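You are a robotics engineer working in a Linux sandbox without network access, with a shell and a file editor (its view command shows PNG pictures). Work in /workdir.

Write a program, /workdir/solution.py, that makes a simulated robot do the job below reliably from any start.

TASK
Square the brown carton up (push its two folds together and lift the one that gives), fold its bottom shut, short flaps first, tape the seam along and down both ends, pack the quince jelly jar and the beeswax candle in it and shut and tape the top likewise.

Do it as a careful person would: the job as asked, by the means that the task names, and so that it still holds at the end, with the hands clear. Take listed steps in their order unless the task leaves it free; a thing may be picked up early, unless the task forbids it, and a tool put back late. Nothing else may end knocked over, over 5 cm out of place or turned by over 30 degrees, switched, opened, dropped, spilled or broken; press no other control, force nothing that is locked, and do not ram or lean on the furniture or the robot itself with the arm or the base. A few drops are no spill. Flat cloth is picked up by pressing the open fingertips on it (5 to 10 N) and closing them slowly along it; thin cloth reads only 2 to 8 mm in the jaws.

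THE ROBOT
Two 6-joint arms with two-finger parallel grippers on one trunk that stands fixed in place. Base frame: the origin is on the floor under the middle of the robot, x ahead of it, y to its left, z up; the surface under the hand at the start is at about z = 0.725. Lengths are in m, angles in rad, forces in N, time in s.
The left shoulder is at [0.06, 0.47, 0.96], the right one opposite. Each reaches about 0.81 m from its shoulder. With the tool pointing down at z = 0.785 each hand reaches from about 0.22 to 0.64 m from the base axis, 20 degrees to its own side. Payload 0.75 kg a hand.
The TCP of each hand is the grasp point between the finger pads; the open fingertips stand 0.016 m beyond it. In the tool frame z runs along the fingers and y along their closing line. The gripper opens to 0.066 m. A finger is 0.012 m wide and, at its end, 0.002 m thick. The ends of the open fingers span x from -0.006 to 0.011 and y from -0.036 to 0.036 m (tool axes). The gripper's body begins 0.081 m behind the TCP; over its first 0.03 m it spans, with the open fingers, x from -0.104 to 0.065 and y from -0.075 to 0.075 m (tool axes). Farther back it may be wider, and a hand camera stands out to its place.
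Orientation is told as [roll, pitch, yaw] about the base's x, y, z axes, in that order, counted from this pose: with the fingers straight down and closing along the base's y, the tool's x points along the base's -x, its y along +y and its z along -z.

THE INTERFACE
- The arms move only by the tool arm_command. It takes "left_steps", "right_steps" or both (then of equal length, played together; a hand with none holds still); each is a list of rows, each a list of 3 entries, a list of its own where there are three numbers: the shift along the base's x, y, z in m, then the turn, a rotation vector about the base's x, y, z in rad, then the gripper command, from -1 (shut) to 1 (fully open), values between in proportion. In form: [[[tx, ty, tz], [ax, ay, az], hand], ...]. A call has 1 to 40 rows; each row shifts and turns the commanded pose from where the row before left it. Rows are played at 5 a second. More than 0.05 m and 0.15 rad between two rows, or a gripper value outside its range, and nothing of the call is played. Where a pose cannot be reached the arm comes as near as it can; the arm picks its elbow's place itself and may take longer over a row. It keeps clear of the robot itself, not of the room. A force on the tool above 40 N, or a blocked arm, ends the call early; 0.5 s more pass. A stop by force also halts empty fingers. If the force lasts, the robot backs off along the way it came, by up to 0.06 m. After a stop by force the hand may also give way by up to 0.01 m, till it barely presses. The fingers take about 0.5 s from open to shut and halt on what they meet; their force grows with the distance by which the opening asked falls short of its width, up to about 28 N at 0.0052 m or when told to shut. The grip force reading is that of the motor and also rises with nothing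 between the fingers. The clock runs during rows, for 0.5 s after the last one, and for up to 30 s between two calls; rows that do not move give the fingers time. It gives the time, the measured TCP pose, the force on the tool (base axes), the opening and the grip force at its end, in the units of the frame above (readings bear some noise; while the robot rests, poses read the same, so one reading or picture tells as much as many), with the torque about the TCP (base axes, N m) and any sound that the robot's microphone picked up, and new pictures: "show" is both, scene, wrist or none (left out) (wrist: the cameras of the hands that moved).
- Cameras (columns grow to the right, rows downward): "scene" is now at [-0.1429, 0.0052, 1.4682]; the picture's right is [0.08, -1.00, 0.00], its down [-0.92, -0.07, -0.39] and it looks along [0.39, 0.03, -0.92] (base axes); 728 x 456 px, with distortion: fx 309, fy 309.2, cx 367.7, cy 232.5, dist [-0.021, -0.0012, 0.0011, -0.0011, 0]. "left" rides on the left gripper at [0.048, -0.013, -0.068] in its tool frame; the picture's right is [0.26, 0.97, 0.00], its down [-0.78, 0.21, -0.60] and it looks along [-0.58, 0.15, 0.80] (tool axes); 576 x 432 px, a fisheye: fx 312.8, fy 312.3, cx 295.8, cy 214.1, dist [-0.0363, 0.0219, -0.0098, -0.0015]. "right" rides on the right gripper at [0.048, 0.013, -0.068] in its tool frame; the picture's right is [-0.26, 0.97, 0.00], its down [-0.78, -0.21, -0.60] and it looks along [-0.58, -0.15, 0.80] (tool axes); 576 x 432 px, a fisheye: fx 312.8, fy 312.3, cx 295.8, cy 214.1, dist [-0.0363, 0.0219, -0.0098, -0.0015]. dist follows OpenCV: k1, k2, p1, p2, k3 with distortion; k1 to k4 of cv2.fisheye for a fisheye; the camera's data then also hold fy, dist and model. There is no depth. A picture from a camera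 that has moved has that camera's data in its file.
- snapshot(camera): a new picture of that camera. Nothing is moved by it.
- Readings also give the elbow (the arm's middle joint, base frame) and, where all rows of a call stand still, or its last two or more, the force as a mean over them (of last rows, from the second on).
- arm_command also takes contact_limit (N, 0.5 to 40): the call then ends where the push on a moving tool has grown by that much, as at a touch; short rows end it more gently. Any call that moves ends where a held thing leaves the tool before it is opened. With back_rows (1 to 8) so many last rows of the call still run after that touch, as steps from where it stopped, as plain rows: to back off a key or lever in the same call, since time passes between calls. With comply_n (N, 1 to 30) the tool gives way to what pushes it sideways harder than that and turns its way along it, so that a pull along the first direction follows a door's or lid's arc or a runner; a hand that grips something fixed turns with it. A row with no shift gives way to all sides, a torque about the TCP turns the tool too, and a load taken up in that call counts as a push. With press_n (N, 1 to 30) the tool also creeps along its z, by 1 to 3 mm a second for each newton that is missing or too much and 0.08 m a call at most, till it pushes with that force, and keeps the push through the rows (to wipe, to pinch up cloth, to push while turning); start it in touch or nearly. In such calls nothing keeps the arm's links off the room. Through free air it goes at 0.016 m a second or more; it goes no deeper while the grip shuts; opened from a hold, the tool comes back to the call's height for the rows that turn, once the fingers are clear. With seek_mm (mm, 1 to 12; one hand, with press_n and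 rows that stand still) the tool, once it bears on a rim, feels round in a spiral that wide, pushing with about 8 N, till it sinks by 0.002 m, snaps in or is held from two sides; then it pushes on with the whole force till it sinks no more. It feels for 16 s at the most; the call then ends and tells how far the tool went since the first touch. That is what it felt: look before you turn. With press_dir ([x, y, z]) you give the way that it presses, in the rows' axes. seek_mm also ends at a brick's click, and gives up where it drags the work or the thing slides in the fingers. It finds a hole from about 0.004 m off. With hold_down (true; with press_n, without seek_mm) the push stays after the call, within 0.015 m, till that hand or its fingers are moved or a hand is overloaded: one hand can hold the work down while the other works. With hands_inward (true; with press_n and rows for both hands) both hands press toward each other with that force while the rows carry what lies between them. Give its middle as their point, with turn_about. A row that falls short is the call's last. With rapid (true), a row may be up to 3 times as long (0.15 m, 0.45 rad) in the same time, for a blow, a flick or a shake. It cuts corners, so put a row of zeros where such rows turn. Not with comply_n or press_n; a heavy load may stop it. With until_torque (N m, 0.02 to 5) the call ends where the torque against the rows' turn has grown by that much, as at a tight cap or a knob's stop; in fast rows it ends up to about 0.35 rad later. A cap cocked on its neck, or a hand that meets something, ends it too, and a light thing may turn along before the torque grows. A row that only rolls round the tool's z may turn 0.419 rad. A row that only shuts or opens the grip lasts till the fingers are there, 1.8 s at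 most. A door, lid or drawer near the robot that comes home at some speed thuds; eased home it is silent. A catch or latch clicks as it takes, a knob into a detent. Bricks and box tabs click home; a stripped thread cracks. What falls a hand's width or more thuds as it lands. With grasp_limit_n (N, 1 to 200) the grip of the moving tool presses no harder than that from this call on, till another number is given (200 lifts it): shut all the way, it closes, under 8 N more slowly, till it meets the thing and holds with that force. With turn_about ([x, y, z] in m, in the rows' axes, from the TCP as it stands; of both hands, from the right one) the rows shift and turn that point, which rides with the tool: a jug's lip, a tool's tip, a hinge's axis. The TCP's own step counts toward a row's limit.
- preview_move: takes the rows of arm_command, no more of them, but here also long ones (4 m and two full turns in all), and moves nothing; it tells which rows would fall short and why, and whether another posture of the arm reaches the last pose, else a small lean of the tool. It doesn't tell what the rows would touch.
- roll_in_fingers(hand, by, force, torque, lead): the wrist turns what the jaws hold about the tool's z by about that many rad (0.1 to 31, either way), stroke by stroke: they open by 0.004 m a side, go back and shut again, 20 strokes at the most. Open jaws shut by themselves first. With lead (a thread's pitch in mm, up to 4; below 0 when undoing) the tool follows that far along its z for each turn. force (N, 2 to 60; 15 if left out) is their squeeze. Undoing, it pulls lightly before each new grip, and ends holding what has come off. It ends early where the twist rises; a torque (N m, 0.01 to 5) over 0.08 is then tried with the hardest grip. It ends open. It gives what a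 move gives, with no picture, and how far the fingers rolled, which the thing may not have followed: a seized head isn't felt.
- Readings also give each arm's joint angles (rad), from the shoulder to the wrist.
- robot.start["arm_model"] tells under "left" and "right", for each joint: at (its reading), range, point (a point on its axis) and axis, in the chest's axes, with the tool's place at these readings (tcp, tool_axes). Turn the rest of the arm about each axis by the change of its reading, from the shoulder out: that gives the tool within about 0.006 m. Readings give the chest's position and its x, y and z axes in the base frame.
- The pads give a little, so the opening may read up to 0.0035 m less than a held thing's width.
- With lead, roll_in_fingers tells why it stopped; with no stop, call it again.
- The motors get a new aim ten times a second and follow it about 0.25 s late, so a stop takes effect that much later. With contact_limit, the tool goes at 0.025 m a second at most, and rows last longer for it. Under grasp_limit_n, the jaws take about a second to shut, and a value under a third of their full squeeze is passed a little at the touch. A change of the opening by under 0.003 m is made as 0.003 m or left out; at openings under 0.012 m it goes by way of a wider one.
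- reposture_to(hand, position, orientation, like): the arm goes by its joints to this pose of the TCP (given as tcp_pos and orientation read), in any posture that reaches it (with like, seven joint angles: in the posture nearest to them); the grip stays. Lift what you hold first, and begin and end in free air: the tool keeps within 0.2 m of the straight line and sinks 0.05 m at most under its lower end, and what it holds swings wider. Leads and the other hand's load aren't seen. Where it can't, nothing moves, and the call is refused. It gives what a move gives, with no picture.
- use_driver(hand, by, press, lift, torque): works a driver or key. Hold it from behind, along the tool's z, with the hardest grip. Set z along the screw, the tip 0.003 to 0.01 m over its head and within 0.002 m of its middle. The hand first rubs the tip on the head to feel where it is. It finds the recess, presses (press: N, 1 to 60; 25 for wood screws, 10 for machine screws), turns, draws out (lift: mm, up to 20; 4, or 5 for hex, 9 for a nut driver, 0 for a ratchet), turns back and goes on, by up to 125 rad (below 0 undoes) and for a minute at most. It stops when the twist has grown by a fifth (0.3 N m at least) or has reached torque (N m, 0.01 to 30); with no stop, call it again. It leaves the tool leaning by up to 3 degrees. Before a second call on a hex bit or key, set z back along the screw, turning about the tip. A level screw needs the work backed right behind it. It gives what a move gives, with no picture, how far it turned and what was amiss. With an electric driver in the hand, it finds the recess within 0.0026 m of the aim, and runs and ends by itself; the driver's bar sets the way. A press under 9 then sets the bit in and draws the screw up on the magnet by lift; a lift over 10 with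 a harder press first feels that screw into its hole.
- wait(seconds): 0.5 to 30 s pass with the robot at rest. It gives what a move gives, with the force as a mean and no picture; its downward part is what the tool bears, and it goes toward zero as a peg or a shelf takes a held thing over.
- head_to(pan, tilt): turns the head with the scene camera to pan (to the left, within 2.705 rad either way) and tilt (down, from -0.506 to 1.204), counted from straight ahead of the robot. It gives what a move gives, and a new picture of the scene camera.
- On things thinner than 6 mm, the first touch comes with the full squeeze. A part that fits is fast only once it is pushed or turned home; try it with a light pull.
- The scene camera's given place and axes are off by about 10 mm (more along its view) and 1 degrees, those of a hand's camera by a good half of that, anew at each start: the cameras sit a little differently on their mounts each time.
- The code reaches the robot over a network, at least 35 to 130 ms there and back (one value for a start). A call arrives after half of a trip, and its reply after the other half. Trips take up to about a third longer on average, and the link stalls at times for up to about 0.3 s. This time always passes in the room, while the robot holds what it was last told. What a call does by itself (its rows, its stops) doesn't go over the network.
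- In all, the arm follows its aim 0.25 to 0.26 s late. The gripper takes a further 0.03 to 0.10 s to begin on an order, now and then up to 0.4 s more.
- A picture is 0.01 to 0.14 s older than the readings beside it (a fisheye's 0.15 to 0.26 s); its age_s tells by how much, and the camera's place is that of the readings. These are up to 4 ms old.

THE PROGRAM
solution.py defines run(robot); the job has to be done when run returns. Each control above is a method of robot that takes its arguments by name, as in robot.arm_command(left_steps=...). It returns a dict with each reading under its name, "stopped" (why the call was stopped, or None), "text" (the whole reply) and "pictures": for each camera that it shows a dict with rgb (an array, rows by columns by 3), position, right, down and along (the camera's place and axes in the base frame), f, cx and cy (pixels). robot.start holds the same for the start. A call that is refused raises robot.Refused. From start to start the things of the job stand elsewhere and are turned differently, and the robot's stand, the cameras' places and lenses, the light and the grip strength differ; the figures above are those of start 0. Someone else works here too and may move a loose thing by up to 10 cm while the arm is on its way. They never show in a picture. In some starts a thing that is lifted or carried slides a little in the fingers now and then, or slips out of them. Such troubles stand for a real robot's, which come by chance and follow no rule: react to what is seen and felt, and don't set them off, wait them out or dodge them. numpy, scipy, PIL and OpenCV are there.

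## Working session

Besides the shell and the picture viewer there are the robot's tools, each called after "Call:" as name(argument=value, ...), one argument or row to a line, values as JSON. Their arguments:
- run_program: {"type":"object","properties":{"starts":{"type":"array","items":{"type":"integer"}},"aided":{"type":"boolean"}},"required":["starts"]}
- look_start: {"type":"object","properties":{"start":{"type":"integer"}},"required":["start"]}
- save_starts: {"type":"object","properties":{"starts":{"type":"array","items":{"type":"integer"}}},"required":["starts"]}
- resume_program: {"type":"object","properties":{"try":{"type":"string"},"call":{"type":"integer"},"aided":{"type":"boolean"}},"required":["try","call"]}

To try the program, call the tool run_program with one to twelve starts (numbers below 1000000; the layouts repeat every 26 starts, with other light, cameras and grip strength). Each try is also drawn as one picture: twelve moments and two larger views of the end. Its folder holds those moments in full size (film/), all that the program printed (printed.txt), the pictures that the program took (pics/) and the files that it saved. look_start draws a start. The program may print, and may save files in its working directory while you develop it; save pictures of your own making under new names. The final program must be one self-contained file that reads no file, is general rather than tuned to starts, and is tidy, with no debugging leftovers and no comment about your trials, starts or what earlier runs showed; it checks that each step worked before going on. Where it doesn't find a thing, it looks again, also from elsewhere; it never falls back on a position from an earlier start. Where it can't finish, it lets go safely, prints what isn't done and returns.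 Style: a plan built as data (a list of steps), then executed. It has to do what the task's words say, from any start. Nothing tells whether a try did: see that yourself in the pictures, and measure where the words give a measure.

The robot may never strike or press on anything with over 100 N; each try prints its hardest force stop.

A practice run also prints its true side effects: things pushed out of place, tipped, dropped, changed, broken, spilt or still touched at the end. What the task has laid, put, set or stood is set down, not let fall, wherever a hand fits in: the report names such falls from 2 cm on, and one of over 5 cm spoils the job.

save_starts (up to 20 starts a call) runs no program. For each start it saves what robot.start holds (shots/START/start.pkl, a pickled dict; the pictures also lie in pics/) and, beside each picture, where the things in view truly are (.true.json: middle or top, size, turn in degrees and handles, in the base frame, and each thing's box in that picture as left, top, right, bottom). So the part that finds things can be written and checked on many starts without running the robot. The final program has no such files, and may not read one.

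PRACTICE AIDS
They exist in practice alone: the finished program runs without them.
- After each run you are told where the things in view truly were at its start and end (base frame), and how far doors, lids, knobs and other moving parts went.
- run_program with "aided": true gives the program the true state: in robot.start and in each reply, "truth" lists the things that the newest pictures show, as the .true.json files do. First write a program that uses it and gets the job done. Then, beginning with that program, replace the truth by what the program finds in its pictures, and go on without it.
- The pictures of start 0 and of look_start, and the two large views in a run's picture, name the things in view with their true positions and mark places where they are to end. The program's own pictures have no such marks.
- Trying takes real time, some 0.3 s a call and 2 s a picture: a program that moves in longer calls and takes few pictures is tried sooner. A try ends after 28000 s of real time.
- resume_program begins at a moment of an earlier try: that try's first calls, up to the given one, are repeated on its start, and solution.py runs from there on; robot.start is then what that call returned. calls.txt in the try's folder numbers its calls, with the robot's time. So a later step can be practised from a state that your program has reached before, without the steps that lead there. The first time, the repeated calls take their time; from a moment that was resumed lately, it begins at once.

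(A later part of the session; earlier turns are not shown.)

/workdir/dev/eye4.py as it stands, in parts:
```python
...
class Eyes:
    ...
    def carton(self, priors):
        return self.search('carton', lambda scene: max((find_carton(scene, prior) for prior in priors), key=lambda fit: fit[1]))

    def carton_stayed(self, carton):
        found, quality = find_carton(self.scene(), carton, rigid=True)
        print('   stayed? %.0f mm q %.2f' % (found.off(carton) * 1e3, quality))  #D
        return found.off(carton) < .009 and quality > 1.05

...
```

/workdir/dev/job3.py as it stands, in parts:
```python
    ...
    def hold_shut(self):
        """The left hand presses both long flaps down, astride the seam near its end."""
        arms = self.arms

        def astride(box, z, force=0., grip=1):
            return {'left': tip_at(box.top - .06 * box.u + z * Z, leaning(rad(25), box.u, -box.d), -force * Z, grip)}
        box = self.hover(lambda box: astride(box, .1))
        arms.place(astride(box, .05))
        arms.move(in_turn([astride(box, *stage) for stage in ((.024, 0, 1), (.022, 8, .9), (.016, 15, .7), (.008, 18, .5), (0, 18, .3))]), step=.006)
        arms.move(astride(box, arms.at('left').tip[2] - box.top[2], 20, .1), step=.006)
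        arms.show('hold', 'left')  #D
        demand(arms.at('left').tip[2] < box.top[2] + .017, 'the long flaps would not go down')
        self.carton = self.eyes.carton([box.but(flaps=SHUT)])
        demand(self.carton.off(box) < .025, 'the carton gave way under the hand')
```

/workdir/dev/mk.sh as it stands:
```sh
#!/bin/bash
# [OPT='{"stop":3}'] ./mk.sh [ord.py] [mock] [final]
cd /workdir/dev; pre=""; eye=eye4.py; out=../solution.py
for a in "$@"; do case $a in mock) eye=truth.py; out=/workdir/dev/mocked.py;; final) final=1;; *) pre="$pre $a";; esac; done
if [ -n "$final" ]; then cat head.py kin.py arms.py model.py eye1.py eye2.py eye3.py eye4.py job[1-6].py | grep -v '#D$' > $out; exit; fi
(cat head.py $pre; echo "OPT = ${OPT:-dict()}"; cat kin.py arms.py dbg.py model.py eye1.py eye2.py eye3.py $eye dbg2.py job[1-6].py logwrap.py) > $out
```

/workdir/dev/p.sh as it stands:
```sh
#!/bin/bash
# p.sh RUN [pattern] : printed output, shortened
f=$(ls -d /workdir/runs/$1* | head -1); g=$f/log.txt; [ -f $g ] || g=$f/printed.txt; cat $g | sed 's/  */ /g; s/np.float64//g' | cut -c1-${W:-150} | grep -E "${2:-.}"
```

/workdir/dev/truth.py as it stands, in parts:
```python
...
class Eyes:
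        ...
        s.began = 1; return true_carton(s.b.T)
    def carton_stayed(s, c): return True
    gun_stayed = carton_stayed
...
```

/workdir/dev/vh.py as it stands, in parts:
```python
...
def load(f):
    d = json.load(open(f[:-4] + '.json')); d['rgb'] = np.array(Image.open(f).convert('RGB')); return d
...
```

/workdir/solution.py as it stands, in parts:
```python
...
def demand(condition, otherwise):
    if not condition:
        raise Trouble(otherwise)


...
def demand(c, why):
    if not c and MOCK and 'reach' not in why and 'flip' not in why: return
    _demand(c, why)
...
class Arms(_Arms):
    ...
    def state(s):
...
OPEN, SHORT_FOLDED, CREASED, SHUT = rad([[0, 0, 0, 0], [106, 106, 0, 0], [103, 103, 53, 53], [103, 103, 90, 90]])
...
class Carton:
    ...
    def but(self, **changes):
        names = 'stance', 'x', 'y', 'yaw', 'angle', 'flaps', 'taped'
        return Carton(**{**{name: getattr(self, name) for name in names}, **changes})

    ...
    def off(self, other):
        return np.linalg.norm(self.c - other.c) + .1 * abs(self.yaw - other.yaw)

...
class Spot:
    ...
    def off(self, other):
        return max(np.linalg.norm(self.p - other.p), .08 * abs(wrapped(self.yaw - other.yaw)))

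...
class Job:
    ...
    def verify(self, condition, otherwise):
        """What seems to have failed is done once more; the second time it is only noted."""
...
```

```bash
cd /workdir/dev && W=135 ./p.sh 081 '====|press|rolled' | sed 's/rrrrrrrrrrrrrrrrrrrrs/…/' | tail -22; python3 - <<'E'
import pickle
L=pickle.load(open('/workdir/runs/081_start7/log.pkl','rb'))
for n,kw,r in L:
    if 762<r.get('clock',0)<800 and n=='arm_command': print(r['clock'],len(kw['right_steps']),r['right_tcp_pos'],r['right_ft_force'],r.get('heard'))
E
```

```text
==== STEP 21 tape_far_end t 762.1
press -100 -2 -45 F -7 -4 op 0.0224 …r
press -98 -1 -45 F -8 -5 op 0.0226 …rsrsr
press -97 -1 -44 F -9 -3 op 0.0228 …rsrsr
rolled -111 -6 4 F -5 -3 op 0.0232 …rsrsrrrr
==== STEP 22 tape_seam t 788.7
press -92 2 11 F -1 5 op 0.0217 …rsrsrrrr
rolled -40 6 10 F -1 2 op 0.0217 …rsrsrrrrrrr
press -49 3 9 F 2 4 op 0.0217 …rsrsrrrrrrrr
press -50 0 9 F 1 7 op 0.0217 …rsrsrrrrrrrr
rolled 57 6 8 F -2 2 op 0.0217 …rsrsrrrrrrrrrrrrrrr
press 54 2 5 F 1 -0 op 0.0217 …rsrsrrrrrrrrrrrrrrr
press 50 3 4 F 0 1 op 0.0217 …rsrsrrrrrrrrrrrrrrrr
rolled 94 4 6 F -2 0 op 0.0217 …rsrsrrrrrrrrrrrrrrrrrrr
==== STEP 23 tape_near_end t 862.5
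press 102 -0 -8 F 8 -5 op 0.0228 …rsrsrrrrrrrrrrrrrrrrrrrr
press 100 0 -9 F 9 -5 op 0.0228 …rsrsrrrrrrrrrrrrrrrrrrrr
press 99 0 -10 F 9 -5 op 0.0228 …rsrsrrrrrrrrrrrrrrrrrrrr
rolled 109 -0 -44 F 6 -2 op 0.0238 …rsrsrrrrrrrrrrrrrrrrrrrrr
==== STEP 24 return_gun t 902.3
==== STEP 25 check_tape t 935.2
==== STEP 26 end t 937.6
763.6 5 [0.5944, -0.184, 1.0634] [-4.8, -1.0, -4.9] None
765.2 3 [0.5891, -0.1547, 1.0416] [0.1, 0.3, -3.1] None
766.0 1 [0.5888, -0.1551, 1.0308] [4.9, 1.7, -4.1] None
766.9 1 [0.5882, -0.1551, 1.0442] [5.9, 2.8, -3.0] None
767.6 1 [0.5875, -0.1553, 1.0485] [5.3, 2.3, -4.0] None
769.8 6 [0.5852, -0.1566, 0.9961] [-0.6, -0.4, -2.6] None
770.6 1 [0.5848, -0.1551, 0.9888] [-0.6, -0.6, -2.5] None
772.1 5 [0.5672, -0.1352, 0.9811] [8.5, -0.5, -4.1] rip
773.1 2 [0.5641, -0.1356, 0.9814] [9.9, 0.8, -4.7] snap, rip, snap, rip
774.1 2 [0.5613, -0.1346, 0.9824] [9.8, -0.9, -3.0] None
776.6 8 [0.5733, -0.1451, 0.9865] [1.9, -4.4, -4.7] None
777.8 3 [0.5746, -0.1446, 0.9941] [4.0, -3.9, -6.2] rip
779.0 3 [0.5747, -0.1446, 0.9993] [5.6, -3.5, -5.8] None
780.1 3 [0.5762, -0.1436, 1.0098] [4.0, -3.1, -7.2] None
781.3 3 [0.5765, -0.1435, 1.0159] [4.7, -2.6, -6.3] rip
782.5 3 [0.5766, -0.1438, 1.0206] [9.8, -1.2, -4.2] None
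783.6 3 [0.5762, -0.1438, 1.0235] [7.4, -2.7, -6.3] None
784.6 2 [0.5754, -0.1421, 1.0341] [4.7, -1.4, -3.3] rip
786.4 6 [0.5906, -0.159, 1.038] [-4.4, -1.3, -5.6] None
787.6 3 [0.5875, -0.1545, 1.0555] [0.6, 0.1, -5.9] None
790.8 8 [0.4922, -0.089, 1.0648] [4.2, 2.7, -3.9] None
792.2 2 [0.4936, -0.087, 1.0665] [4.2, 3.5, -3.2] None
793.0 1 [0.4921, -0.0898, 1.0674] [3.1, 3.0, -3.1] None
794.5 5 [0.4921, -0.0902, 1.052] [1.4, 0.3, 5.1] None
796.9 6 [0.4838, -0.0849, 1.0515] [4.0, 3.1, 3.0] None
798.1 3 [0.4764, -0.0796, 1.0516] [3.3, 1.8, 1.9] rip
799.3 3 [0.4706, -0.0747, 1.0516] [2.2, 1.5, 1.4] None
```

```bash
cd /workdir/dev && cat > /tmp/e.py <<'EOF'
s=open('job3.py').read()
s=s.replace("""        self.carton = self.eyes.carton([box.but(flaps=SHUT)])
        demand(self.carton.off(box) < .025, 'the carton gave way under the hand')
""","""        self.carton = box.but(flaps=SHUT)
        self.verify(self.eyes.carton_stayed(self.carton, .016), 'the carton seems to give way under the hand')
""")
open('job3.py','w').write(s)
s=open('eye4.py').read()
s=s.replace("def carton_stayed(self, carton):","def carton_stayed(self, carton, within=.009):").replace("found.off(carton) < .009","found.off(carton) < within")
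s=s.replace("        print('   stayed?","        if self.arms.now: self.arms.state()  #D\n        print('   stayed?")
open('eye4.py','w').write(s)
EOF
python3 /tmp/e.py; sed -i 's/def carton_stayed(s, c)/def carton_stayed(s, *c)/' truth.py; ./mk.sh; python3 -c "import ast;ast.parse(open('/workdir/solution.py').read())"
```

```text
(no output)
```

Call:
run_program(
  starts=[15,5,1,2],
  aided=true,
)

```text
start 15: the program ran to its end; ended at 921 s after 536 calls; force stops 0; side effects: none; picture: runs/082_start15/film.png
truly, at the start (base frame, m): brown carton middle [0.408, 0.034, 0.727], turned -114.0 degrees; quince jelly jar middle [0.443, 0.326, 0.763], turned -83.0 degrees; brown carton inside top [0.367, 0.052, 0.793], turned -114.0 degrees; beeswax candle middle [0.354, 0.314, 0.76], turned 7.0 degrees; gift tray middle [0.399, 0.32, 0.732], turned -83.0 degrees; brown carton left bottom flap middle [0.349, 0.099, 0.733], turned to 0.0 degrees (shut 90.0, open 0.0); brown carton back bottom flap middle [0.278, -0.051, 0.735], turned to 0.0 degrees (shut 90.0, open 0.0); brown carton back wall middle [0.355, -0.085, 0.735], turned to 178.0 degrees (shut 90.0, open 0.0); brown carton front bottom flap middle [0.331, 0.068, 0.727], turned to 0.0 degrees (shut 90.0, open 0.0); brown carton left wall middle [0.422, 0.066, 0.733], turned to 2.0 degrees (shut 90.0, open 0.0); brown carton back top flap middle [0.432, -0.119, 0.735], turned to 0.0 degrees (shut 90.0, open 0.0); brown carton left top flap middle [0.495, 0.033, 0.733], turned to 0.0 degrees (shut 90.0, open 0.0); brown carton front top flap middle [0.484, 0.0, 0.727], turned to 0.0 degrees (shut 90.0, open 0.0)
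truly, at the end (base frame, m): brown carton middle [0.467, 0.01, 0.777], turned -39.0 degrees; quince jelly jar middle [0.443, -0.011, 0.762], turned -28.0 degrees; beeswax candle middle [0.403, -0.059, 0.759], turned 63.0 degrees; green tape gun middle [0.353, -0.329, 0.754], turned -26.0 degrees; gift tray middle [0.399, 0.32, 0.732], turned -83.0 degrees; brown carton back wall middle [0.388, -0.097, 0.777], turned to 92.9 degrees (shut 90.0, open 0.0); brown carton back top flap middle [0.409, -0.071, 0.828], turned to 90.6 degrees (shut 90.0, open 0.0); brown carton right top flap middle [0.48, -0.089, 0.817], turned to 102.9 degrees (shut 90.0, open 0.0); brown carton right wall middle [0.506, -0.108, 0.777], turned to 87.1 degrees (shut 90.0, open 0.0); brown carton right bottom flap middle [0.48, -0.088, 0.737], turned to 100.6 degrees (shut 90.0, open 0.0); brown carton back bottom flap middle [0.409, -0.071, 0.727], turned to 90.2 degrees (shut 90.0, open 0.0); brown carton front top flap middle [0.446, -0.015, 0.828], turned to 90.6 degrees (shut 90.0, open 0.0)
truly, parts that move: brown carton left bottom flap turns from 90 (shut) to 0 (open) degrees: 0 at the start, -0.5 to 172 on the way, 100.6 at the end; brown carton back bottom flap turns from 90 (shut) to 0 (open) degrees: 0 at the start, -0.6 to 90.8 on the way, 90.2 at the end; brown carton back wall turns from 90 (shut) to 0 (open) degrees: 178 at the start, 52.5 to 178 on the way, 92.9 at the end; brown carton front bottom flap turns from 90 (shut) to 0 (open) degrees: 0 at the start, -1.5 to 90.8 on the way, 90.1 at the end; brown carton left wall turns from 90 (shut) to 0 (open) degrees: 2 at the start, 2 to 127.5 on the way, 87.1 at the end; brown carton back top flap turns from 90 (shut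) to 0 (open) degrees: 0 at the start, -4.6 to 90.8 on the way, 90.6 at the end; brown carton left top flap turns from 90 (shut) to 0 (open) degrees: 0 at the start, -1.9 to 172 on the way, 103.1 at the end; brown carton front top flap turns from 90 (shut) to 0 (open) degrees: 0 at the start, -1.5 to 90.8 on the way, 90.6 at the end
>> try 0.0015 0.007 76.0
Done.

start 5: the program ran to its end; ended at 730 s after 397 calls; force stops 0; side effects: none; picture: runs/082_start5/film.png
truly, at the start (base frame, m): brown carton middle [0.341, 0.059, 0.727], turned -75.0 degrees; quince jelly jar middle [0.444, 0.301, 0.763], turned -76.0 degrees; brown carton inside top [0.298, 0.047, 0.793], turned -75.0 degrees; beeswax candle middle [0.356, 0.28, 0.76], turned 14.0 degrees; brown carton back wall middle [0.375, -0.066, 0.735], turned to 178.0 degrees (shut 90.0, open 0.0); brown carton back bottom flap middle [0.294, -0.088, 0.735], turned to 0.0 degrees (shut 90.0, open 0.0); brown carton back top flap middle [0.456, -0.045, 0.735], turned to 0.0 degrees (shut 90.0, open 0.0); brown carton left wall middle [0.332, 0.093, 0.733], turned to 2.0 degrees (shut 90.0, open 0.0); brown carton front bottom flap middle [0.26, 0.037, 0.727], turned to 0.0 degrees (shut 90.0, open 0.0); brown carton left bottom flap middle [0.255, 0.072, 0.733], turned to 0.0 degrees (shut 90.0, open 0.0); brown carton front top flap middle [0.422, 0.081, 0.727], turned to 0.0 degrees (shut 90.0, open 0.0); brown carton left top flap middle [0.409, 0.114, 0.733], turned to 0.0 degrees (shut 90.0, open 0.0); gift tray middle [0.4, 0.29, 0.732], turned -76.0 degrees; green tape gun middle [0.357, -0.372, 0.754], turned -1.0 degrees
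truly, at the end (base frame, m): brown carton middle [0.682, 0.003, 0.846], turned -85.0 degrees; quince jelly jar middle [0.444, 0.301, 0.763], turned -76.0 degrees; brown carton inside top [0.655, 0.0, 0.771], turned -85.0 degrees; beeswax candle middle [0.356, 0.28, 0.76], turned 14.0 degrees; green tape gun middle [0.361, -0.382, 0.754], turned -3.0 degrees; gift tray middle [0.4, 0.29, 0.732], turned -76.0 degrees; brown carton right top flap middle [0.592, -0.112, 0.871], turned to -0.6 degrees (shut 90.0, open 0.0); brown carton left top flap middle [0.572, 0.092, 0.87], turned to -1.1 degrees (shut 90.0, open 0.0)
truly, parts that move: brown carton back wall turns from 90 (shut) to 0 (open) degrees: 178 at the start, 58.1 to 178 on the way, 93.1 at the end; brown carton back bottom flap turns from 90 (shut) to 0 (open) degrees: 0 at the start, -1.5 to 90.9 on the way, 90.8 at the end; brown carton back top flap turns from 90 (shut) to 0 (open) degrees: 0 at the start, -4.2 to 7.9 on the way, 1.1 at the end; brown carton left wall turns from 90 (shut) to 0 (open) degrees: 2 at the start, 2 to 121.9 on the way, 86.9 at the end; brown carton front bottom flap turns from 90 (shut) to 0 (open) degrees: 0 at the start, -1.5 to 91.1 on the way, 90.5 at the end; brown carton left bottom flap turns from 90 (shut) to 0 (open) degrees: 0 at the start, -0.5 to 172 on the way, 104.9 at the end; brown carton front top flap turns from 90 (shut) to 0 (open) degrees: 0 at the start, -4 to 11.9 on the way, 1 at the end; brown carton left top flap turns from 90 (shut) to 0 (open) degrees: 0 at the start, -1.1 to 0 on the way, -1.1 at the end
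>> try 0.0015 0.007 66.0
Setback (fold the long bottom flaps): a long flap still stands
Setback (lay it on its side): the carton is not to be seen
Setback (stand it on its bottom): the carton is not to be seen
Setback (stand it on its bottom): the carton is not to be seen
Setback (stand it on its bottom): the carton is not to be seen
Setback (stand it on its bottom): the carton is not to be seen
Setback (stand it on its bottom): the carton is not to be seen

start 1: the program ran to its end; ended at 770 s after 392 calls; force stops 0; side effects: none; picture: runs/082_start1/film.png
truly, at the start (base frame, m): brown carton middle [0.388, 0.061, 0.727], turned -83.0 degrees; quince jelly jar middle [0.427, 0.333, 0.763], turned -81.0 degrees; brown carton inside top [0.344, 0.055, 0.793], turned -83.0 degrees; beeswax candle middle [0.338, 0.319, 0.76], turned 9.0 degrees; brown carton back bottom flap middle [0.322, -0.079, 0.735], turned to 0.0 degrees (shut 90.0, open 0.0); brown carton back wall middle [0.405, -0.068, 0.735], turned to 178.0 degrees (shut 90.0, open 0.0); brown carton front bottom flap middle [0.305, 0.05, 0.727], turned to 0.0 degrees (shut 90.0, open 0.0); brown carton left bottom flap middle [0.304, 0.085, 0.733], turned to 0.0 degrees (shut 90.0, open 0.0); brown carton back top flap middle [0.488, -0.057, 0.735], turned to 0.0 degrees (shut 90.0, open 0.0); brown carton left wall middle [0.384, 0.096, 0.733], turned to 2.0 degrees (shut 90.0, open 0.0); brown carton front top flap middle [0.471, 0.072, 0.727], turned to 0.0 degrees (shut 90.0, open 0.0); brown carton left top flap middle [0.463, 0.106, 0.733], turned to 0.0 degrees (shut 90.0, open 0.0); gift tray middle [0.383, 0.326, 0.732], turned -81.0 degrees; green tape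 gun middle [0.35, -0.374, 0.754], turned 2.0 degrees; carton leaflet middle [0.774, -0.034, 0.858], turned -77.0 degrees
truly, at the end (base frame, m): brown carton middle [0.335, -0.082, 0.841], turned -44.0 degrees; quince jelly jar middle [0.427, 0.333, 0.763], turned -81.0 degrees; brown carton inside top [0.382, -0.034, 0.886], turned -44.0 degrees; beeswax candle middle [0.338, 0.319, 0.76], turned 9.0 degrees; green tape gun middle [0.449, -0.296, 0.754], turned -166.0 degrees; gift tray middle [0.383, 0.326, 0.732], turned -81.0 degrees; brown carton right wall middle [0.458, -0.106, 0.841], turned to 87.0 degrees (shut 90.0, open 0.0); brown carton right bottom flap middle [0.435, -0.083, 0.881], turned to 102.8 degrees (shut 90.0, open 0.0); brown carton front bottom flap middle [0.358, -0.058, 0.892], turned to 90.7 degrees (shut 90.0, open 0.0); brown carton right top flap middle [0.457, -0.107, 0.762], turned to 0.0 degrees (shut 90.0, open 0.0); brown carton front top flap middle [0.335, -0.083, 0.758], turned to -1.0 degrees (shut 90.0, open 0.0); brown carton left wall middle [0.31, 0.034, 0.841], turned to 87.0 degrees (shut 90.0, open 0.0); brown carton back bottom flap middle [0.409, -0.014, 0.892], turned to 90.4 degrees (shut 90.0, open 0.0); brown carton left bottom flap middle [0.333, 0.011, 0.881], turned to 102.7 degrees (shut 90.0, open 0.0); brown carton back wall middle [0.432, 0.01, 0.841], turned to 93.0 degrees (shut 90.0, open 0.0); brown carton left top flap middle [0.31, 0.034, 0.762], turned to -0.0 degrees (shut 90.0, open 0.0)
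truly, parts that move: brown carton back bottom flap turns from 90 (shut) to 0 (open) degrees: 0 at the start, -1.4 to 90.9 on the way, 90.4 at the end; brown carton back wall turns from 90 (shut) to 0 (open) degrees: 178 at the start, 56.6 to 178 on the way, 93 at the end; brown carton front bottom flap turns from 90 (shut) to 0 (open) degrees: 0 at the start, -1.5 to 91 on the way, 90.7 at the end; brown carton left bottom flap turns from 90 (shut) to 0 (open) degrees: 0 at the start, -3.8 to 172 on the way, 102.7 at the end; brown carton back top flap turns from 90 (shut) to 0 (open) degrees: 0 at the start, -3.1 to 4.5 on the way, 1.8 at the end; brown carton left wall turns from 90 (shut) to 0 (open) degrees: 2 at the start, 2 to 123.4 on the way, 87 at the end; brown carton front top flap turns from 90 (shut) to 0 (open) degrees: 0 at the start, -1.8 to 4.6 on the way, -1 at the end; brown carton left top flap turns from 90 (shut) to 0 (open) degrees: 0 at the start, 0 to 0 on the way, -0 at the end
>> try 0.0015 0.007 68.0
Setback (check the tape of the bottom): the strip of tape seems to have a gap
Setback (take the tape gun): stopped in row 6 (right hand): the held thing left the tool; the commanded pose is now the measured one
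Setback (take the tape gun): the right hand cannot reach [ 0.488 -0.246  0.753]
Setback (take the tape gun): the right hand cannot reach [ 0.49  -0.251  0.753]
Setback (take the tape gun): the right hand cannot reach [ 0.491 -0.256  0.753]
Setback (take the tape gun): the right hand cannot reach [ 0.493 -0.26   0.753]
Not done: take the tape gun; tape the far end of the bottom; tape the seam of the bottom; tape the near end of the bottom; put the tape gun back; check the tape

start 2: the program ran to its end; ended at 190 s after 121 calls; force stops 0; side effects: none; picture: runs/082_start2/film.png
truly, at the start (base frame, m): brown carton middle [0.407, 0.024, 0.727], turned -120.0 degrees; quince jelly jar middle [0.427, 0.318, 0.763], turned -79.0 degrees; brown carton inside top [0.368, 0.046, 0.793], turned -120.0 degrees; beeswax candle middle [0.339, 0.301, 0.76], turned 11.0 degrees; gift tray middle [0.383, 0.31, 0.732], turned -79.0 degrees; brown carton back bottom flap middle [0.27, -0.047, 0.735], turned to 0.0 degrees (shut 90.0, open 0.0); brown carton back wall middle [0.343, -0.089, 0.735], turned to 178.0 degrees (shut 90.0, open 0.0); brown carton front bottom flap middle [0.334, 0.066, 0.727], turned to 0.0 degrees (shut 90.0, open 0.0); brown carton left bottom flap middle [0.355, 0.094, 0.733], turned to 0.0 degrees (shut 90.0, open 0.0); brown carton left wall middle [0.425, 0.055, 0.733], turned to 2.0 degrees (shut 90.0, open 0.0); brown carton back top flap middle [0.416, -0.13, 0.735], turned to 0.0 degrees (shut 90.0, open 0.0); brown carton front top flap middle [0.48, -0.017, 0.727], turned to 0.0 degrees (shut 90.0, open 0.0); brown carton left top flap middle [0.494, 0.015, 0.733], turned to 0.0 degrees (shut 90.0, open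 0.0)
truly, at the end (base frame, m): brown carton middle [0.523, 0.12, 0.727], turned -97.0 degrees; quince jelly jar middle [0.426, 0.323, 0.763], turned -79.0 degrees; brown carton inside top [0.479, 0.126, 0.793], turned -97.0 degrees; beeswax candle middle [0.338, 0.305, 0.76], turned 12.0 degrees; green tape gun middle [0.349, -0.37, 0.754], turned -12.0 degrees; gift tray middle [0.382, 0.315, 0.732], turned -78.0 degrees; brown carton left bottom flap middle [0.448, 0.165, 0.733], turned to 0.1 degrees (shut 90.0, open 0.0); brown carton front bottom flap middle [0.44, 0.13, 0.727], turned to 0.0 degrees (shut 90.0, open 0.0); brown carton left wall middle [0.527, 0.155, 0.733], turned to 2.0 degrees (shut 90.0, open 0.0)
truly, parts that move: brown carton back bottom flap turns from 90 (shut) to 0 (open) degrees: 0 at the start, 0 to 0.4 on the way, 0.3 at the end; brown carton back wall turns from 90 (shut) to 0 (open) degrees: 178 at the start, 177.2 to 178 on the way, 178 at the end; brown carton front bottom flap turns from 90 (shut) to 0 (open) degrees: 0 at the start, 0 to 0.5 on the way, 0 at the end; brown carton left bottom flap turns from 90 (shut) to 0 (open) degrees: 0 at the start, -0.3 to 0.1 on the way, 0.1 at the end; brown carton left wall turns from 90 (shut) to 0 (open) degrees: 2 at the start, 2 to 2.8 on the way, 2 at the end; brown carton back top flap turns from 90 (shut) to 0 (open) degrees: 0 at the start, 0 to 0.3 on the way, 0.3 at the end; brown carton front top flap turns from 90 (shut) to 0 (open) degrees: 0 at the start, 0 to 0.4 on the way, 0.3 at the end; brown carton left top flap turns from 90 (shut) to 0 (open) degrees: 0 at the start, 0 to 0.1 on the way, 0.1 at the end
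>> try 0.0015 0.007 2.0
>> try 0.001 0.006 2.0
>> try 0.0015 0.0085 2.0
Setback (square the carton up): the right hand cannot reach [ 0.503 -0.041  0.841]
Setback (square the carton up): the right hand cannot reach [ 0.5   -0.042  0.841]
Setback (square the carton up): the right hand cannot reach [ 0.501 -0.042  0.841]
Setback (square the carton up): the right hand cannot reach [ 0.501 -0.042  0.841]
Setback (square the carton up): the right hand cannot reach [ 0.501 -0.042  0.841]
Not done: square the carton up; stand it bottom up; fold the short bottom flaps; fold the long bottom flaps; hold the bottom shut; take the tape gun; tape the f
```

```bash
cd /workdir/dev; W=140 ./p.sh 082_start2 | grep -v STOP | head -70
```

```text
==== STEP 0 begin t 1.1
 seen carton lying [ 0.375 -0.031] yaw -120 angle 3 [0. 0. 0.] q 1.63 err [-0. 2. -0. 1.]
 TRUE wall 2 b[0 ? 0 ?] t[? ? ? 0] ton [0.407, 0.024, 0.727] y-120.0 t0
==== STEP 1 square t 15.2
 TRUE wall 2 b[0 ? 0 0] t[0 ? 0 0] ton [0.407, 0.024, 0.727] y-120.0 t0
 stayed? 3 mm q 1.52
 seen carton lying [ 0.459 -0.027] yaw -113 angle 3 [0. 0. 0.] q 1.64 err [-1. 1. 0. 1.]
 TRUE wall 2 b[0 ? 0 0] t[? ? ? 0] ton [0.485, 0.032, 0.727] y-113.0 t0
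 TRUE wall 2 b[0 ? 0 0] t[0 ? 0 0] ton [0.485, 0.032, 0.727] y-113.0 t0
 stayed? 1 mm q 1.62
{'left': (0.7196695551284182), 'right': (0.7304606021813845)}
ready l t 57.1 p [0.532 0.146 0.733] e [1. 0. 0.] [-0. -0. -0.] F [3.5, -1.5, -1.5] op 0.0
ready r t 57.1 p [ 0.4 -0.168 0.756] e [-0. -1. 0.] [ 0. -0. 0.] F [1.0, 0.9, -0.8] op 0.0661
pressed l t 59.3 p [0.527 0.133 0.733] e [ 1. -0. 0.] [ 0. -0. 0.] F [-0.8, 7.1, 1.0] op 0.0
pressed r t 59.3 p [ 0.405 -0.156 0.753] e [-1. -3. -3.] [-0. 0. -0.] F [-4.6, -6.7, 0.1] op 0.0661
span 0.33179940657000984
7 l t 60.7 p [0.528 0.132 0.732] e [ 0. -1. -1.] [ 0. 0. -0.] F [1.4, 12.2, 5.4] op 0.0
7 r t 60.7 p [ 0.402 -0.155 0.76 ] e [-3. 1. -7.] [-0. 0. 1.] F [-1.9, -10.2, -3.3] op 0.0661
0.0001399491569150091
14 l t 61.7 p [0.529 0.133 0.732] e [ 2. 1. -1.] [ 0. -0. 0.] F [0.6, 14.3, 5.0] op 0.0
14 r t 61.7 p [ 0.403 -0.153 0.775] e [-3. 0. -8.] [-1. 1. 1.] F [-4.8, -13.3, -1.2] op 0.0661
-0.00028571313024611245
25 l t 63.2 p [0.531 0.135 0.732] e [ 4. 3. -1.] [0. 0. 0.] F [2.8, 14.8, 3.2] op 0.0
25 r t 63.2 p [ 0.408 -0.149 0.797] e [-1. -4. -9.] [-1. 1. 1.] F [-7.4, -14.1, 0.1] op 0.0661
-0.0008398612826078233
35 l t 64.4 p [0.532 0.137 0.732] e [ 5. 5. -2.] [ 0. -0. 0.] F [2.9, 12.6, 6.7] op 0.0
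35 r t 64.4 p [ 0.413 -0.146 0.814] e [ -0. -11. -12.] [-2. 1. 0.] F [-6.9, -15.6, 0.9] op 0.0661
-0.0017612825017435108
 seen carton lying [0.458 0.007] yaw -117 angle 2 [0. 0. 0.] q 1.70 err [-1. 1. -0. 0.]
 TRUE wall 2 b[-0 ? 1 ?] t[? ? ? 0] ton [0.489, 0.064, 0.727] y-118.0 t0
>> try 0.0015 0.007 2.0
 TRUE wall 2 b[-0 ? 1 0] t[0 ? 0 0] ton [0.489, 0.064, 0.727] y-118.0 t0
 stayed? 4 mm q 1.54
 seen carton lying [0.46 0.013] yaw -112 angle 2 [0. 0. 0.] q 1.66 err [-2. 0. -0. 0.]
 TRUE wall 2 b[-0 ? 1 ?] t[? ? ? 0] ton [0.486, 0.073, 0.727] y-111.0 t0
 TRUE wall 2 b[-0 ? 1 0] t[0 ? 0 0] ton [0.486, 0.073, 0.727] y-111.0 t0
 stayed? 3 mm q 1.64
{'left': (0.7196990876138667), 'right': (0.7296451440839171)}
ready l t 114.7 p [0.53 0.187 0.733] e [-0. -0. 0.] [0. 0. 0.] F [-2.0, 0.8, 0.0] op 0.0
ready r t 114.7 p [ 0.403 -0.128 0.755] e [-0. 0. 0.] [ 0. 0. -0.] F [0.1, -0.4, -2.0] op 0.0661
pressed l t 116.9 p [0.525 0.177 0.732] e [ 1. 3. -1.] [-0. 0. 1.] F [2.9, 7.2, -0.6] op 0.0
pressed r t 116.9 p [ 0.411 -0.115 0.754] e [ 2. -1. -1.] [-0. -0. 1.] F [-5.5, -10.7, 0.3] op 0.0661
span 0.33203378991869
7 l t 118.2 p [0.527 0.179 0.734] e [1. 2. 1.] [ 0. -0. -1.] F [2.9, 16.2, -0.7] op 0.0
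7 r t 118.2 p [ 0.413 -0.114 0.759] e [ 2. 1. -7.] [-0. -0. 1.] F [-5.3, -14.4, -2.0] op 0.0661
0.0003593514011901444
14 l t 119.2 p [0.527 0.18 0.734] e [2. 3. 1.] [ 0. -0. -1.] F [2.7, 16.8, -1.3] op 0.0
14 r t 119.2 p [ 0.415 -0.112 0.775] e [ 2. 0. -7.] [-0. -0. 1.] F [-6.9, -15.4, -1.8] op 0.0661
-5.056665955072148e-05
25 l t 120.7 p [0.529 0.183 0.734] e [3. 6. 1.] [ 0. -0. -1.] F [2.9, 16.5, -1.2] op 0.0
25 r t 120.7 p [ 0.42 -0.108 0.797] e [ 4. -4. -8.] [-1. -0. 1.] F [-6.0, -15.6, -0.1] op 0.0661
-0.0010037926874184033
35 l t 121.9 p [0.531 0.188 0.733] e [ 6. 11. 0.] [ 1. -1. -1.] F [5.1, 15.0, -3.8] op 0.0
35 r t 121.9 p [ 0.429 -0.102 0.816] e [ 9. -8. -8.] [-1. -0. 0.] F [-6.2, -15.0, 1.3] op 0.0661
-0.0018035626701576324
 seen carton lying [0.473 0.028] yaw -109 angle 2 [0. 0. 0.] q 1.60 err [-0. 1. 0. 0.]
 TRUE wall 2 b[0 ? 0 ?] t[? ? ? ?] ton [0.495, 0.088, 0.727] y-110.0 t0
>> try 0.001 0.006 2.0
 TRUE wall 2 b[0 ? 0 0] t[0 ? 0 0] ton [0.495, 0.088, 0.727] y-110.0 t0
 stayed? 2 mm q 1.53
{'left': (0.7201521051369597), 'right': (0.7320770764630956)}
ready l t 147.5 p [0.536 0.205 0.733] e [ 1. 0. -1.] [ 0. -0. -0.] F [2.6, -0.1, -2.0] op 0.0
ready r t 147.5 p [ 0.422 -0.116 0.757] e [ 0. -0. -1.] [-0. 0. 0.] F [3.1, 2.7, -2.5] op 0.0661
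pressed l t 149.7 p [0.531 0.197 0.732] e [ 1. 5. -1.] [ 0. -0. 0.] F [4.9, 7.2, -0.8] op 0.0
pressed r t 149.7 p [ 0.428 -0.101 0.758] e [1. 1. 1.] [-0. -0. 1.] F [-3.4, -8.3, 0.8] op 0.0661
span 0.3330233537671067
7 l t 151.1 p [0.53 0.199 0.733] e [-1. 3. -1.] [ 0. 0. -0.] F [3.9, 16.2, -0.8] op 0.0
7 r t 151.1 p [ 0.431 -0.099 0.763] e [ 2. 2. -6.] [-1. 0. 1.] F [-6.1, -14.8, -2.0] op 0.0661
0.00037001739100211983
14 l t 152.0 p [0.531 0.201 0.733] e [-0. 5. -1.] [ 1. -0. -0.] F [4.0, 15.5, -1.1] op 0.0
```

View /workdir/runs/082_start2/film.png

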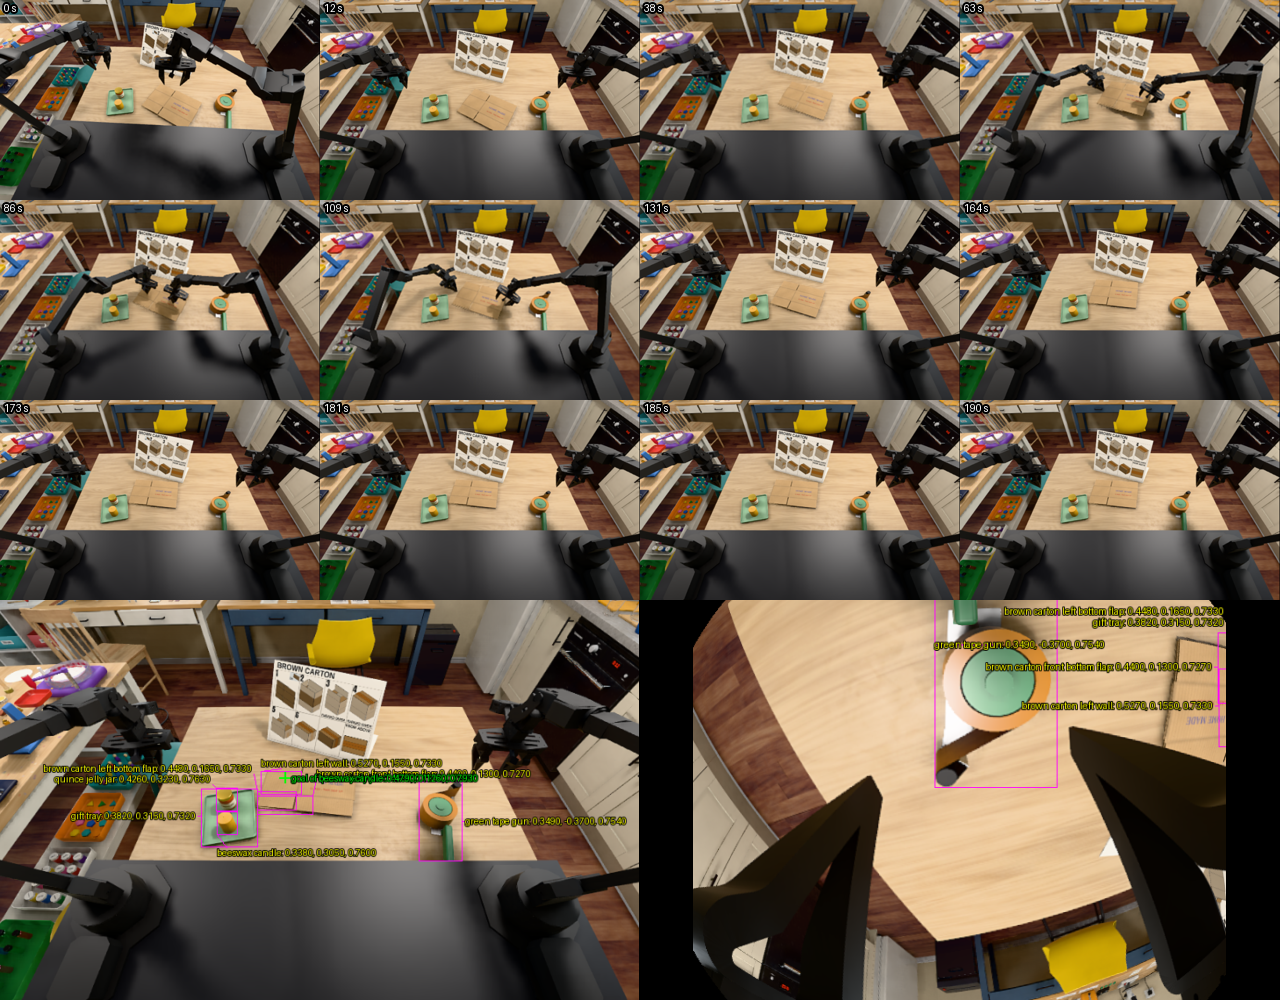

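```bash
cd /workdir/dev && grep -l "hands_inward" old/*.py *.py; grep -l "blocked" ../runs/*/log.txt ../runs/*/printed.txt | head -20; grep -h "blocked" ../runs/*/log.txt ../runs/*/printed.txt | cut -c1-200 | sort | uniq -c | sort -rn | head -5
cat > sq.py <<'EOF'
import glob,re,sys
for d in sorted(glob.glob('/workdir/runs/0[7-9][0-9]_*')+glob.glob('/workdir/runs/1[0-9][0-9]_*')):
    if len(sys.argv)>1 and d.split('/')[-1]<sys.argv[1]: continue
    try: T=open(d+'/log.txt').read()
    except: T=open(d+'/printed.txt').read()
    out=[]
    for l in T.split('\n'):
        m=re.match(r'(pressed|\d+) ([lr]) t .* F \[(.*?)\]',l)
        if m: F=eval(m[3]); out.append(('%s:'%m[1][:2] if m[2]=='l' else '/')+'%.0f'%((F[0]**2+F[1]**2)**.5))
        elif re.match(r'-?0\.\d+(e-\d+)?$',l) and out: out.append('(%.0f) '%(float(l)*1e3))
        elif l.startswith('span'): out.append(' span%.0f '%(float(l.split()[1])*1e3))
        elif l.startswith('>> try'): print(d.split('/')[-1],''.join(out),l[6:]); out=[]
    if out: print(d.split('/')[-1],''.join(out))
EOF
python3 sq.py
```

```text
../runs/075_start4/log.txt
../runs/076_start2/log.txt
../runs/076_start4/log.txt
../runs/076_start9/log.txt
../runs/016_start0/printed.txt
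../runs/017_start0/printed.txt
../runs/036_start1/printed.txt
../runs/055_start1/printed.txt
../runs/068_start0/printed.txt
../runs/074_start7/printed.txt
../runs/075_start4/printed.txt
../runs/076_start2/printed.txt
../runs/076_start4/printed.txt
../runs/076_start9/printed.txt
      2    STOP stopped in row 1 (right hand): the arm was blocked; the commanded pose is now the measured one
      2    STOP stopped in row 1 (left hand): the arm was blocked (hand on something outside); the commanded pose is now the m
      1 cut read   62  11 -101 | true   87  34   12 lam 70 tilt 43 | Fs -0.4 Fz -0.7 T 0.05 op 0.0248 stopped in row 7 (right hand): the arm was blocked; the commanded pose is now the measured one
      1 a90 r t 26.4 p [ 0.44  -0.182  0.852] e [  67. -101.   -6.] [-2.1 -1.7 -8.5] F [1.9, -0.5, -1.0] op 0.0 stopped in row 10 (right hand): the arm was blocked; the commanded pose is now the measured one
      1 a80 r t 23.9 p [ 0.433 -0.194  0.842] e [ 54. -91. -14.] [-2.2 -1.1 -5.5] F [1.2, 1.0, -0.7] op 0.0 stopped in row 3 (right hand): the arm was blocked; the commanded pose is now the measured one
074_start12 pr:6/6 span329 7:19/17(0) 14:21/18(1) 25:8/10(0) 35:8/11(-0) pr:6/6 span330 7:18/17(1) 14:16/16(2) 25:8/8(6) 35:6/7(12) 
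074_start2 pr:7/8 span331 7:18/15(0) 14:16/17(1) 25:8/8(5) 35:6/6(11) 
074_start4 pr:5/8 span328 7:3/1(102) pr:5/8 span330 7:3/1(100) pr:2/3 span304 pr:4/3 span313 7:4/3(72) pr:9/8 span330 7:20/17(1) 14:17/17(2) 25:10/10(5) 35:8/10(11) 
074_start7 pr:6/6 span328 7:20/16(1) 14:19/19(1) 25:9/11(0) 35:7/11(0) pr:8/7 span328 7:23/20(1) 14:18/17(3) 25:8/8(6) 35:6/7(11) 
075_start15 pr:9/7 span333 7:21/16(1) 14:16/20(1) 25:10/11(1) 35:8/12(2) pr:9/9 span334 7:22/21(1) 14:17/15(2) 25:9/10(2) 35:8/10(2) pr:12/7 span335 7:20/15(4) 14:18/19(4) 25:10/10(4) 35:8/10(4) pr:10/10 span333 7:21/17(1) 14:21/17(1) 25:8/10(1) 35:8/10(1) 
075_start2 pr:8/8 span330 7:18/17(0) 
075_start4 pr:6/22 span329 7:16/12(0) 
075_start9 pr:9/7 span328 7:20/19(2) 
076_start15 pr:9/9 span334 7:21/19(2) 14:28/25(3) 17:16/14(4) 25:8/10(6) 35:8/8(13)   0.002 0.0075 71.0
076_start2 pr:10/9 span331 7:21/19(1) 14:26/24(1) 
076_start4 pr:6/6 span326 7:3/5(69)   0.002 0.0075 2.0
076_start4 pr:8/10 span330 7:22/22(1) 
076_start9 pr:8/9 span328 7:19/19(1) 14:24/22(2) 
077_start2 pr:9/9 span331 7:20/20(1) 14:17/16(1) 25:8/9(5) 35:7/7(10)   0.0015 0.007 70.0
077_start4 pr:8/10 span330 7:17/15(1) 14:16/16(1) 25:8/9(5) 35:8/6(10)   0.0015 0.007 78.0
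077_start9 pr:8/7 span328 7:19/16(1) 14:15/14(2) 25:9/8(2) 35:8/8(1)   0.0015 0.007 2.0
077_start9 pr:8/7 span328 7:17/16(1) 14:16/15(2) 25:9/10(2) 35:8/9(1)   0.001 0.006 2.0
077_start9 pr:8/8 span327 7:19/21(1) 14:18/17(1) 25:11/9(4) 35:8/7(9)   0.0015 0.0085 81.0
078_start15 pr:10/8 span335 7:19/20(2) 14:17/14(3) 25:10/11(4) 35:8/10(3)   0.0015 0.007 2.0
078_start15 pr:9/7 span334 7:22/20(2) 14:18/17(3) 25:10/8(5) 35:7/8(5)   0.001 0.006 8.0
078_start15 pr:9/8 span334 7:22/21(1) 14:17/16(2) 25:9/8(5) 35:7/8(9)   0.0015 0.0085 78.0
078_start7 pr:8/8 span328 7:20/18(2) 14:17/17(2) 25:8/10(2) 35:10/10(1)   0.0015 0.007 2.0
078_start7 pr:9/8 span328 7:18/17(1) 14:17/14(3) 25:9/9(4) 35:9/11(4)   0.001 0.006 2.0
078_start7 pr:8/10 span328 7:19/21(2) 14:16/15(2) 25:10/9(3) 35:6/11(4)   0.0015 0.0085 4.0
078_start7 pr:9/7 span327 7:17/17(1) 14:16/14(1) 25:7/8(5) 35:7/8(10)   0.003 0.007 82.0
081_start7 pr:10/8 span328 7:21/21(1) 14:18/18(1) 25:17/16(1) 35:9/10(12)   0.0015 0.007 68.0
082_start1 pr:8/9 span332 7:21/19(2) 14:19/16(2) 25:15/14(5) 35:12/11(14)   0.0015 0.007 68.0
082_start15 pr:7/7 span334 7:17/17(2) 14:17/17(3) 25:18/16(7) 35:11/11(14)   0.0015 0.007 76.0
082_start2 pr:7/8 span332 7:12/10(0) 14:14/14(-0) 25:15/16(-1) 35:13/17(-2)   0.0015 0.007 2.0
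082_start2 pr:8/12 span332 7:16/15(0) 14:17/1725:17/17(-1) 35:16/16(-2)   0.001 0.006 2.0
082_start2 pr:9/9 span333 7:17/16(0) 14:16/1625:14/15(-1) 35:14/17(-1)   0.0015 0.0085 2.0
082_start5 pr:7/7 span324 7:18/17(1) 14:17/15(2) 25:16/15(6) 35:11/10(12)   0.0015 0.007 66.0
```

```bash
cd /workdir/dev && for r in 074_start2 077_start2 077_start9 078_start7 081_start7 082_start1 082_start15 082_start5 082_start2; do echo == $r; W=110 ./p.sh $r "carton lying|^\{'left|^pressed" | awk '/^\{/{print last; print; n++; next} /^pressed/{print; next} {last=$0}' | head -4; done; W=200 ./p.sh 076_start2 'STOP|^14|^7 '; grep -h "blocked" ../runs/076_start2/calls.txt | cut -c1-300
```

```text
== 074_start2
 carton lying [ 0.442 -0.024 0.731] yaw -92.3 angle 2.0 [0. 0. 0. 0.]
{'left': (0.7238816580667367), 'right': (0.7320549201824641)}
pressed l t 46.5 p [0.45 0.15 0.737] e [ 1. 1. -1.] [ 1. -0. 0.] F [-2.6, 6.4, 0.2] op 0.0
pressed r t 46.5 p [ 0.436 -0.163 0.756] e [-0. -1. -1.] [-1. 0. 0.] F [-3.2, -7.2, -0.2] op 0.0661
== 077_start2
 carton lying [ 0.442 -0.025 0.731] yaw -92.3 angle 2.0 [0. 0. 0. 0.]
{'left': (0.7217642553911406), 'right': (0.7307665953021031)}
pressed l t 46.2 p [0.453 0.153 0.734] e [ 3. 5. -1.] [-0. 0. 1.] F [-2.6, 8.3, 4.3] op 0.0
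pressed r t 46.2 p [ 0.438 -0.16 0.758] e [1. 3. 2.] [ 0. -0. 1.] F [-3.0, -8.1, 1.4] op 0.0661
== 077_start9
 carton lying [ 0.449 -0.041 0.731] yaw -90.0 angle 2.0 [0. 0. 0. 0.]
{'left': (0.7220786300532668), 'right': (0.7336849378874065)}
pressed l t 55.4 p [0.451 0.132 0.734] e [ 2. 0. -1.] [ 0. -0. 0.] F [-3.2, 7.1, 0.8] op 0.0
pressed r t 55.4 p [ 0.449 -0.178 0.76 ] e [-1. 1. 1.] [-0. 0. 0.] F [-0.9, -7.2, 2.1] op 0.0659
== 078_start7
 carton lying [ 0.449 -0.049 0.731] yaw -95.8 angle 2.0 [0. 0. 0. 0.]
{'left': (0.7263697750813267), 'right': (0.7333403990405576)}
pressed l t 43.5 p [0.467 0.123 0.739] e [ 1. 0. -0.] [ 0. -0. -0.] F [-2.5, 7.3, 1.6] op 0.0
pressed r t 43.5 p [ 0.435 -0.185 0.76 ] e [1. 1. 1.] [-0. -0. 0.] F [-2.9, -7.9, 2.3] op 0.0659
== 081_start7
 seen carton lying [ 0.441 -0.048] yaw -91 angle 4 [0. 0. 0.] q 1.68 err [-3. 2. 0. 2.]
{'left': (0.7265429629361309), 'right': (0.7335199029380014)}
pressed l t 56.4 p [0.443 0.125 0.739] e [ 0. -0. -1.] [ 0. -0. -0.] F [-3.5, 9.1, 3.7] op 0.0
pressed r t 56.4 p [ 0.441 -0.185 0.761] e [2. 0. 2.] [ 0. -1. 0.] F [-2.9, -7.9, 1.9] op 0.0659
== 082_start1
 seen carton lying [ 0.439 -0.011] yaw -88 angle 4 [0. 0. 0.] q 1.68 err [-2. 0. 0. 2.]
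{'left': (0.7246609334396106), 'right': (0.7312946922076304)}
pressed l t 57.2 p [0.436 0.166 0.737] e [ 2. 4. -1.] [0. 0. 1.] F [-3.3, 7.3, 1.9] op 0.0
pressed r t 57.2 p [ 0.446 -0.148 0.759] e [3. 1. 2.] [ 0. -1. 0.] F [-0.4, -8.6, 1.0] op 0.066
== 082_start15
 seen carton lying [ 0.45 -0.015] yaw -102 angle 5 [0. 0. 0.] q 1.64 err [-3. 1. 0. 3.]
{'left': (0.7317816580667367), 'right': (0.7312707522395742)}
pressed l t 58.8 p [0.49 0.159 0.744] e [ 4. 5. -1.] [0. 0. 1.] F [-0.1, 7.4, 3.1] op 0.0
pressed r t 58.8 p [ 0.419 -0.149 0.757] e [-1. 1. 0.] [-0. 0. 0.] F [-2.9, -6.7, 0.7] op 0.0661
== 082_start5
 seen carton lying [ 0.439 -0.05 ] yaw -88 angle 3 [0. 0. 0.] q 1.79 err [-2. 2. 0. 1.]
{'left': (0.7215429896501961), 'right': (0.7323048267207367)}
pressed l t 57.3 p [0.433 0.121 0.734] e [-1. -1. -1.] [ 0. 0. -0.] F [-1.7, 6.8, 2.7] op 0.0
pressed r t 57.3 p [ 0.445 -0.184 0.76 ] e [1. 4. 2.] [ 0. -1. 1.] F [-1.3, -6.4, 2.6] op 0.0661
== 082_start2
 seen carton lying [ 0.459 -0.027] yaw -113 angle 3 [0. 0. 0.] q 1.64 err [-1. 1. 0. 1.]
{'left': (0.7196695551284182), 'right': (0.7304606021813845)}
pressed l t 59.3 p [0.527 0.133 0.733] e [ 1. -0. 0.] [ 0. -0. 0.] F [-0.8, 7.1, 1.0] op 0.0
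pressed r t 59.3 p [ 0.405 -0.156 0.753] e [-1. -3. -3.] [-0. 0. -0.] F [-4.6, -6.7, 0.1] op 0.0661
 STOP stopped in row 7 (left hand): the force on the tool changed by as much as was asked; the commanded pose now li
 STOP stopped in row 8 (right hand): the force on the tool changed by as much as was asked; the commanded pose now l
 STOP stopped in row 9 (left hand): the force on the tool changed by as much as was asked; the commanded pose now li
 STOP stopped in row 7 (right hand): the force on the tool changed by as much as was asked; the commanded pose now l
7 l t 45.7 p [0.453 0.151 0.734] e [ 1. -1. -2.] [ 1. -0. -1.] F [-1.6, 20.6, 1.6] op 0.0
7 r t 45.7 p [ 0.438 -0.16 0.762] e [ 1. -0. -6.] [-1. 0. 1.] F [-2.8, -19.0, -0.7] op 0.0661
14 l t 46.8 p [0.453 0.152 0.734] e [ 1. -1. -2.] [ 1. -1. -2.] F [-1.4, 25.9, 2.6] op 0.0
14 r t 46.8 p [ 0.444 -0.158 0.78 ] e [ 7. -1. -4.] [-1. -1. 1.] F [-1.9, -24.0, 1.0] op 0.0661
 STOP stopped in row 1 (left hand): the arm was blocked (hand on something outside); the commanded pose is now the m
```

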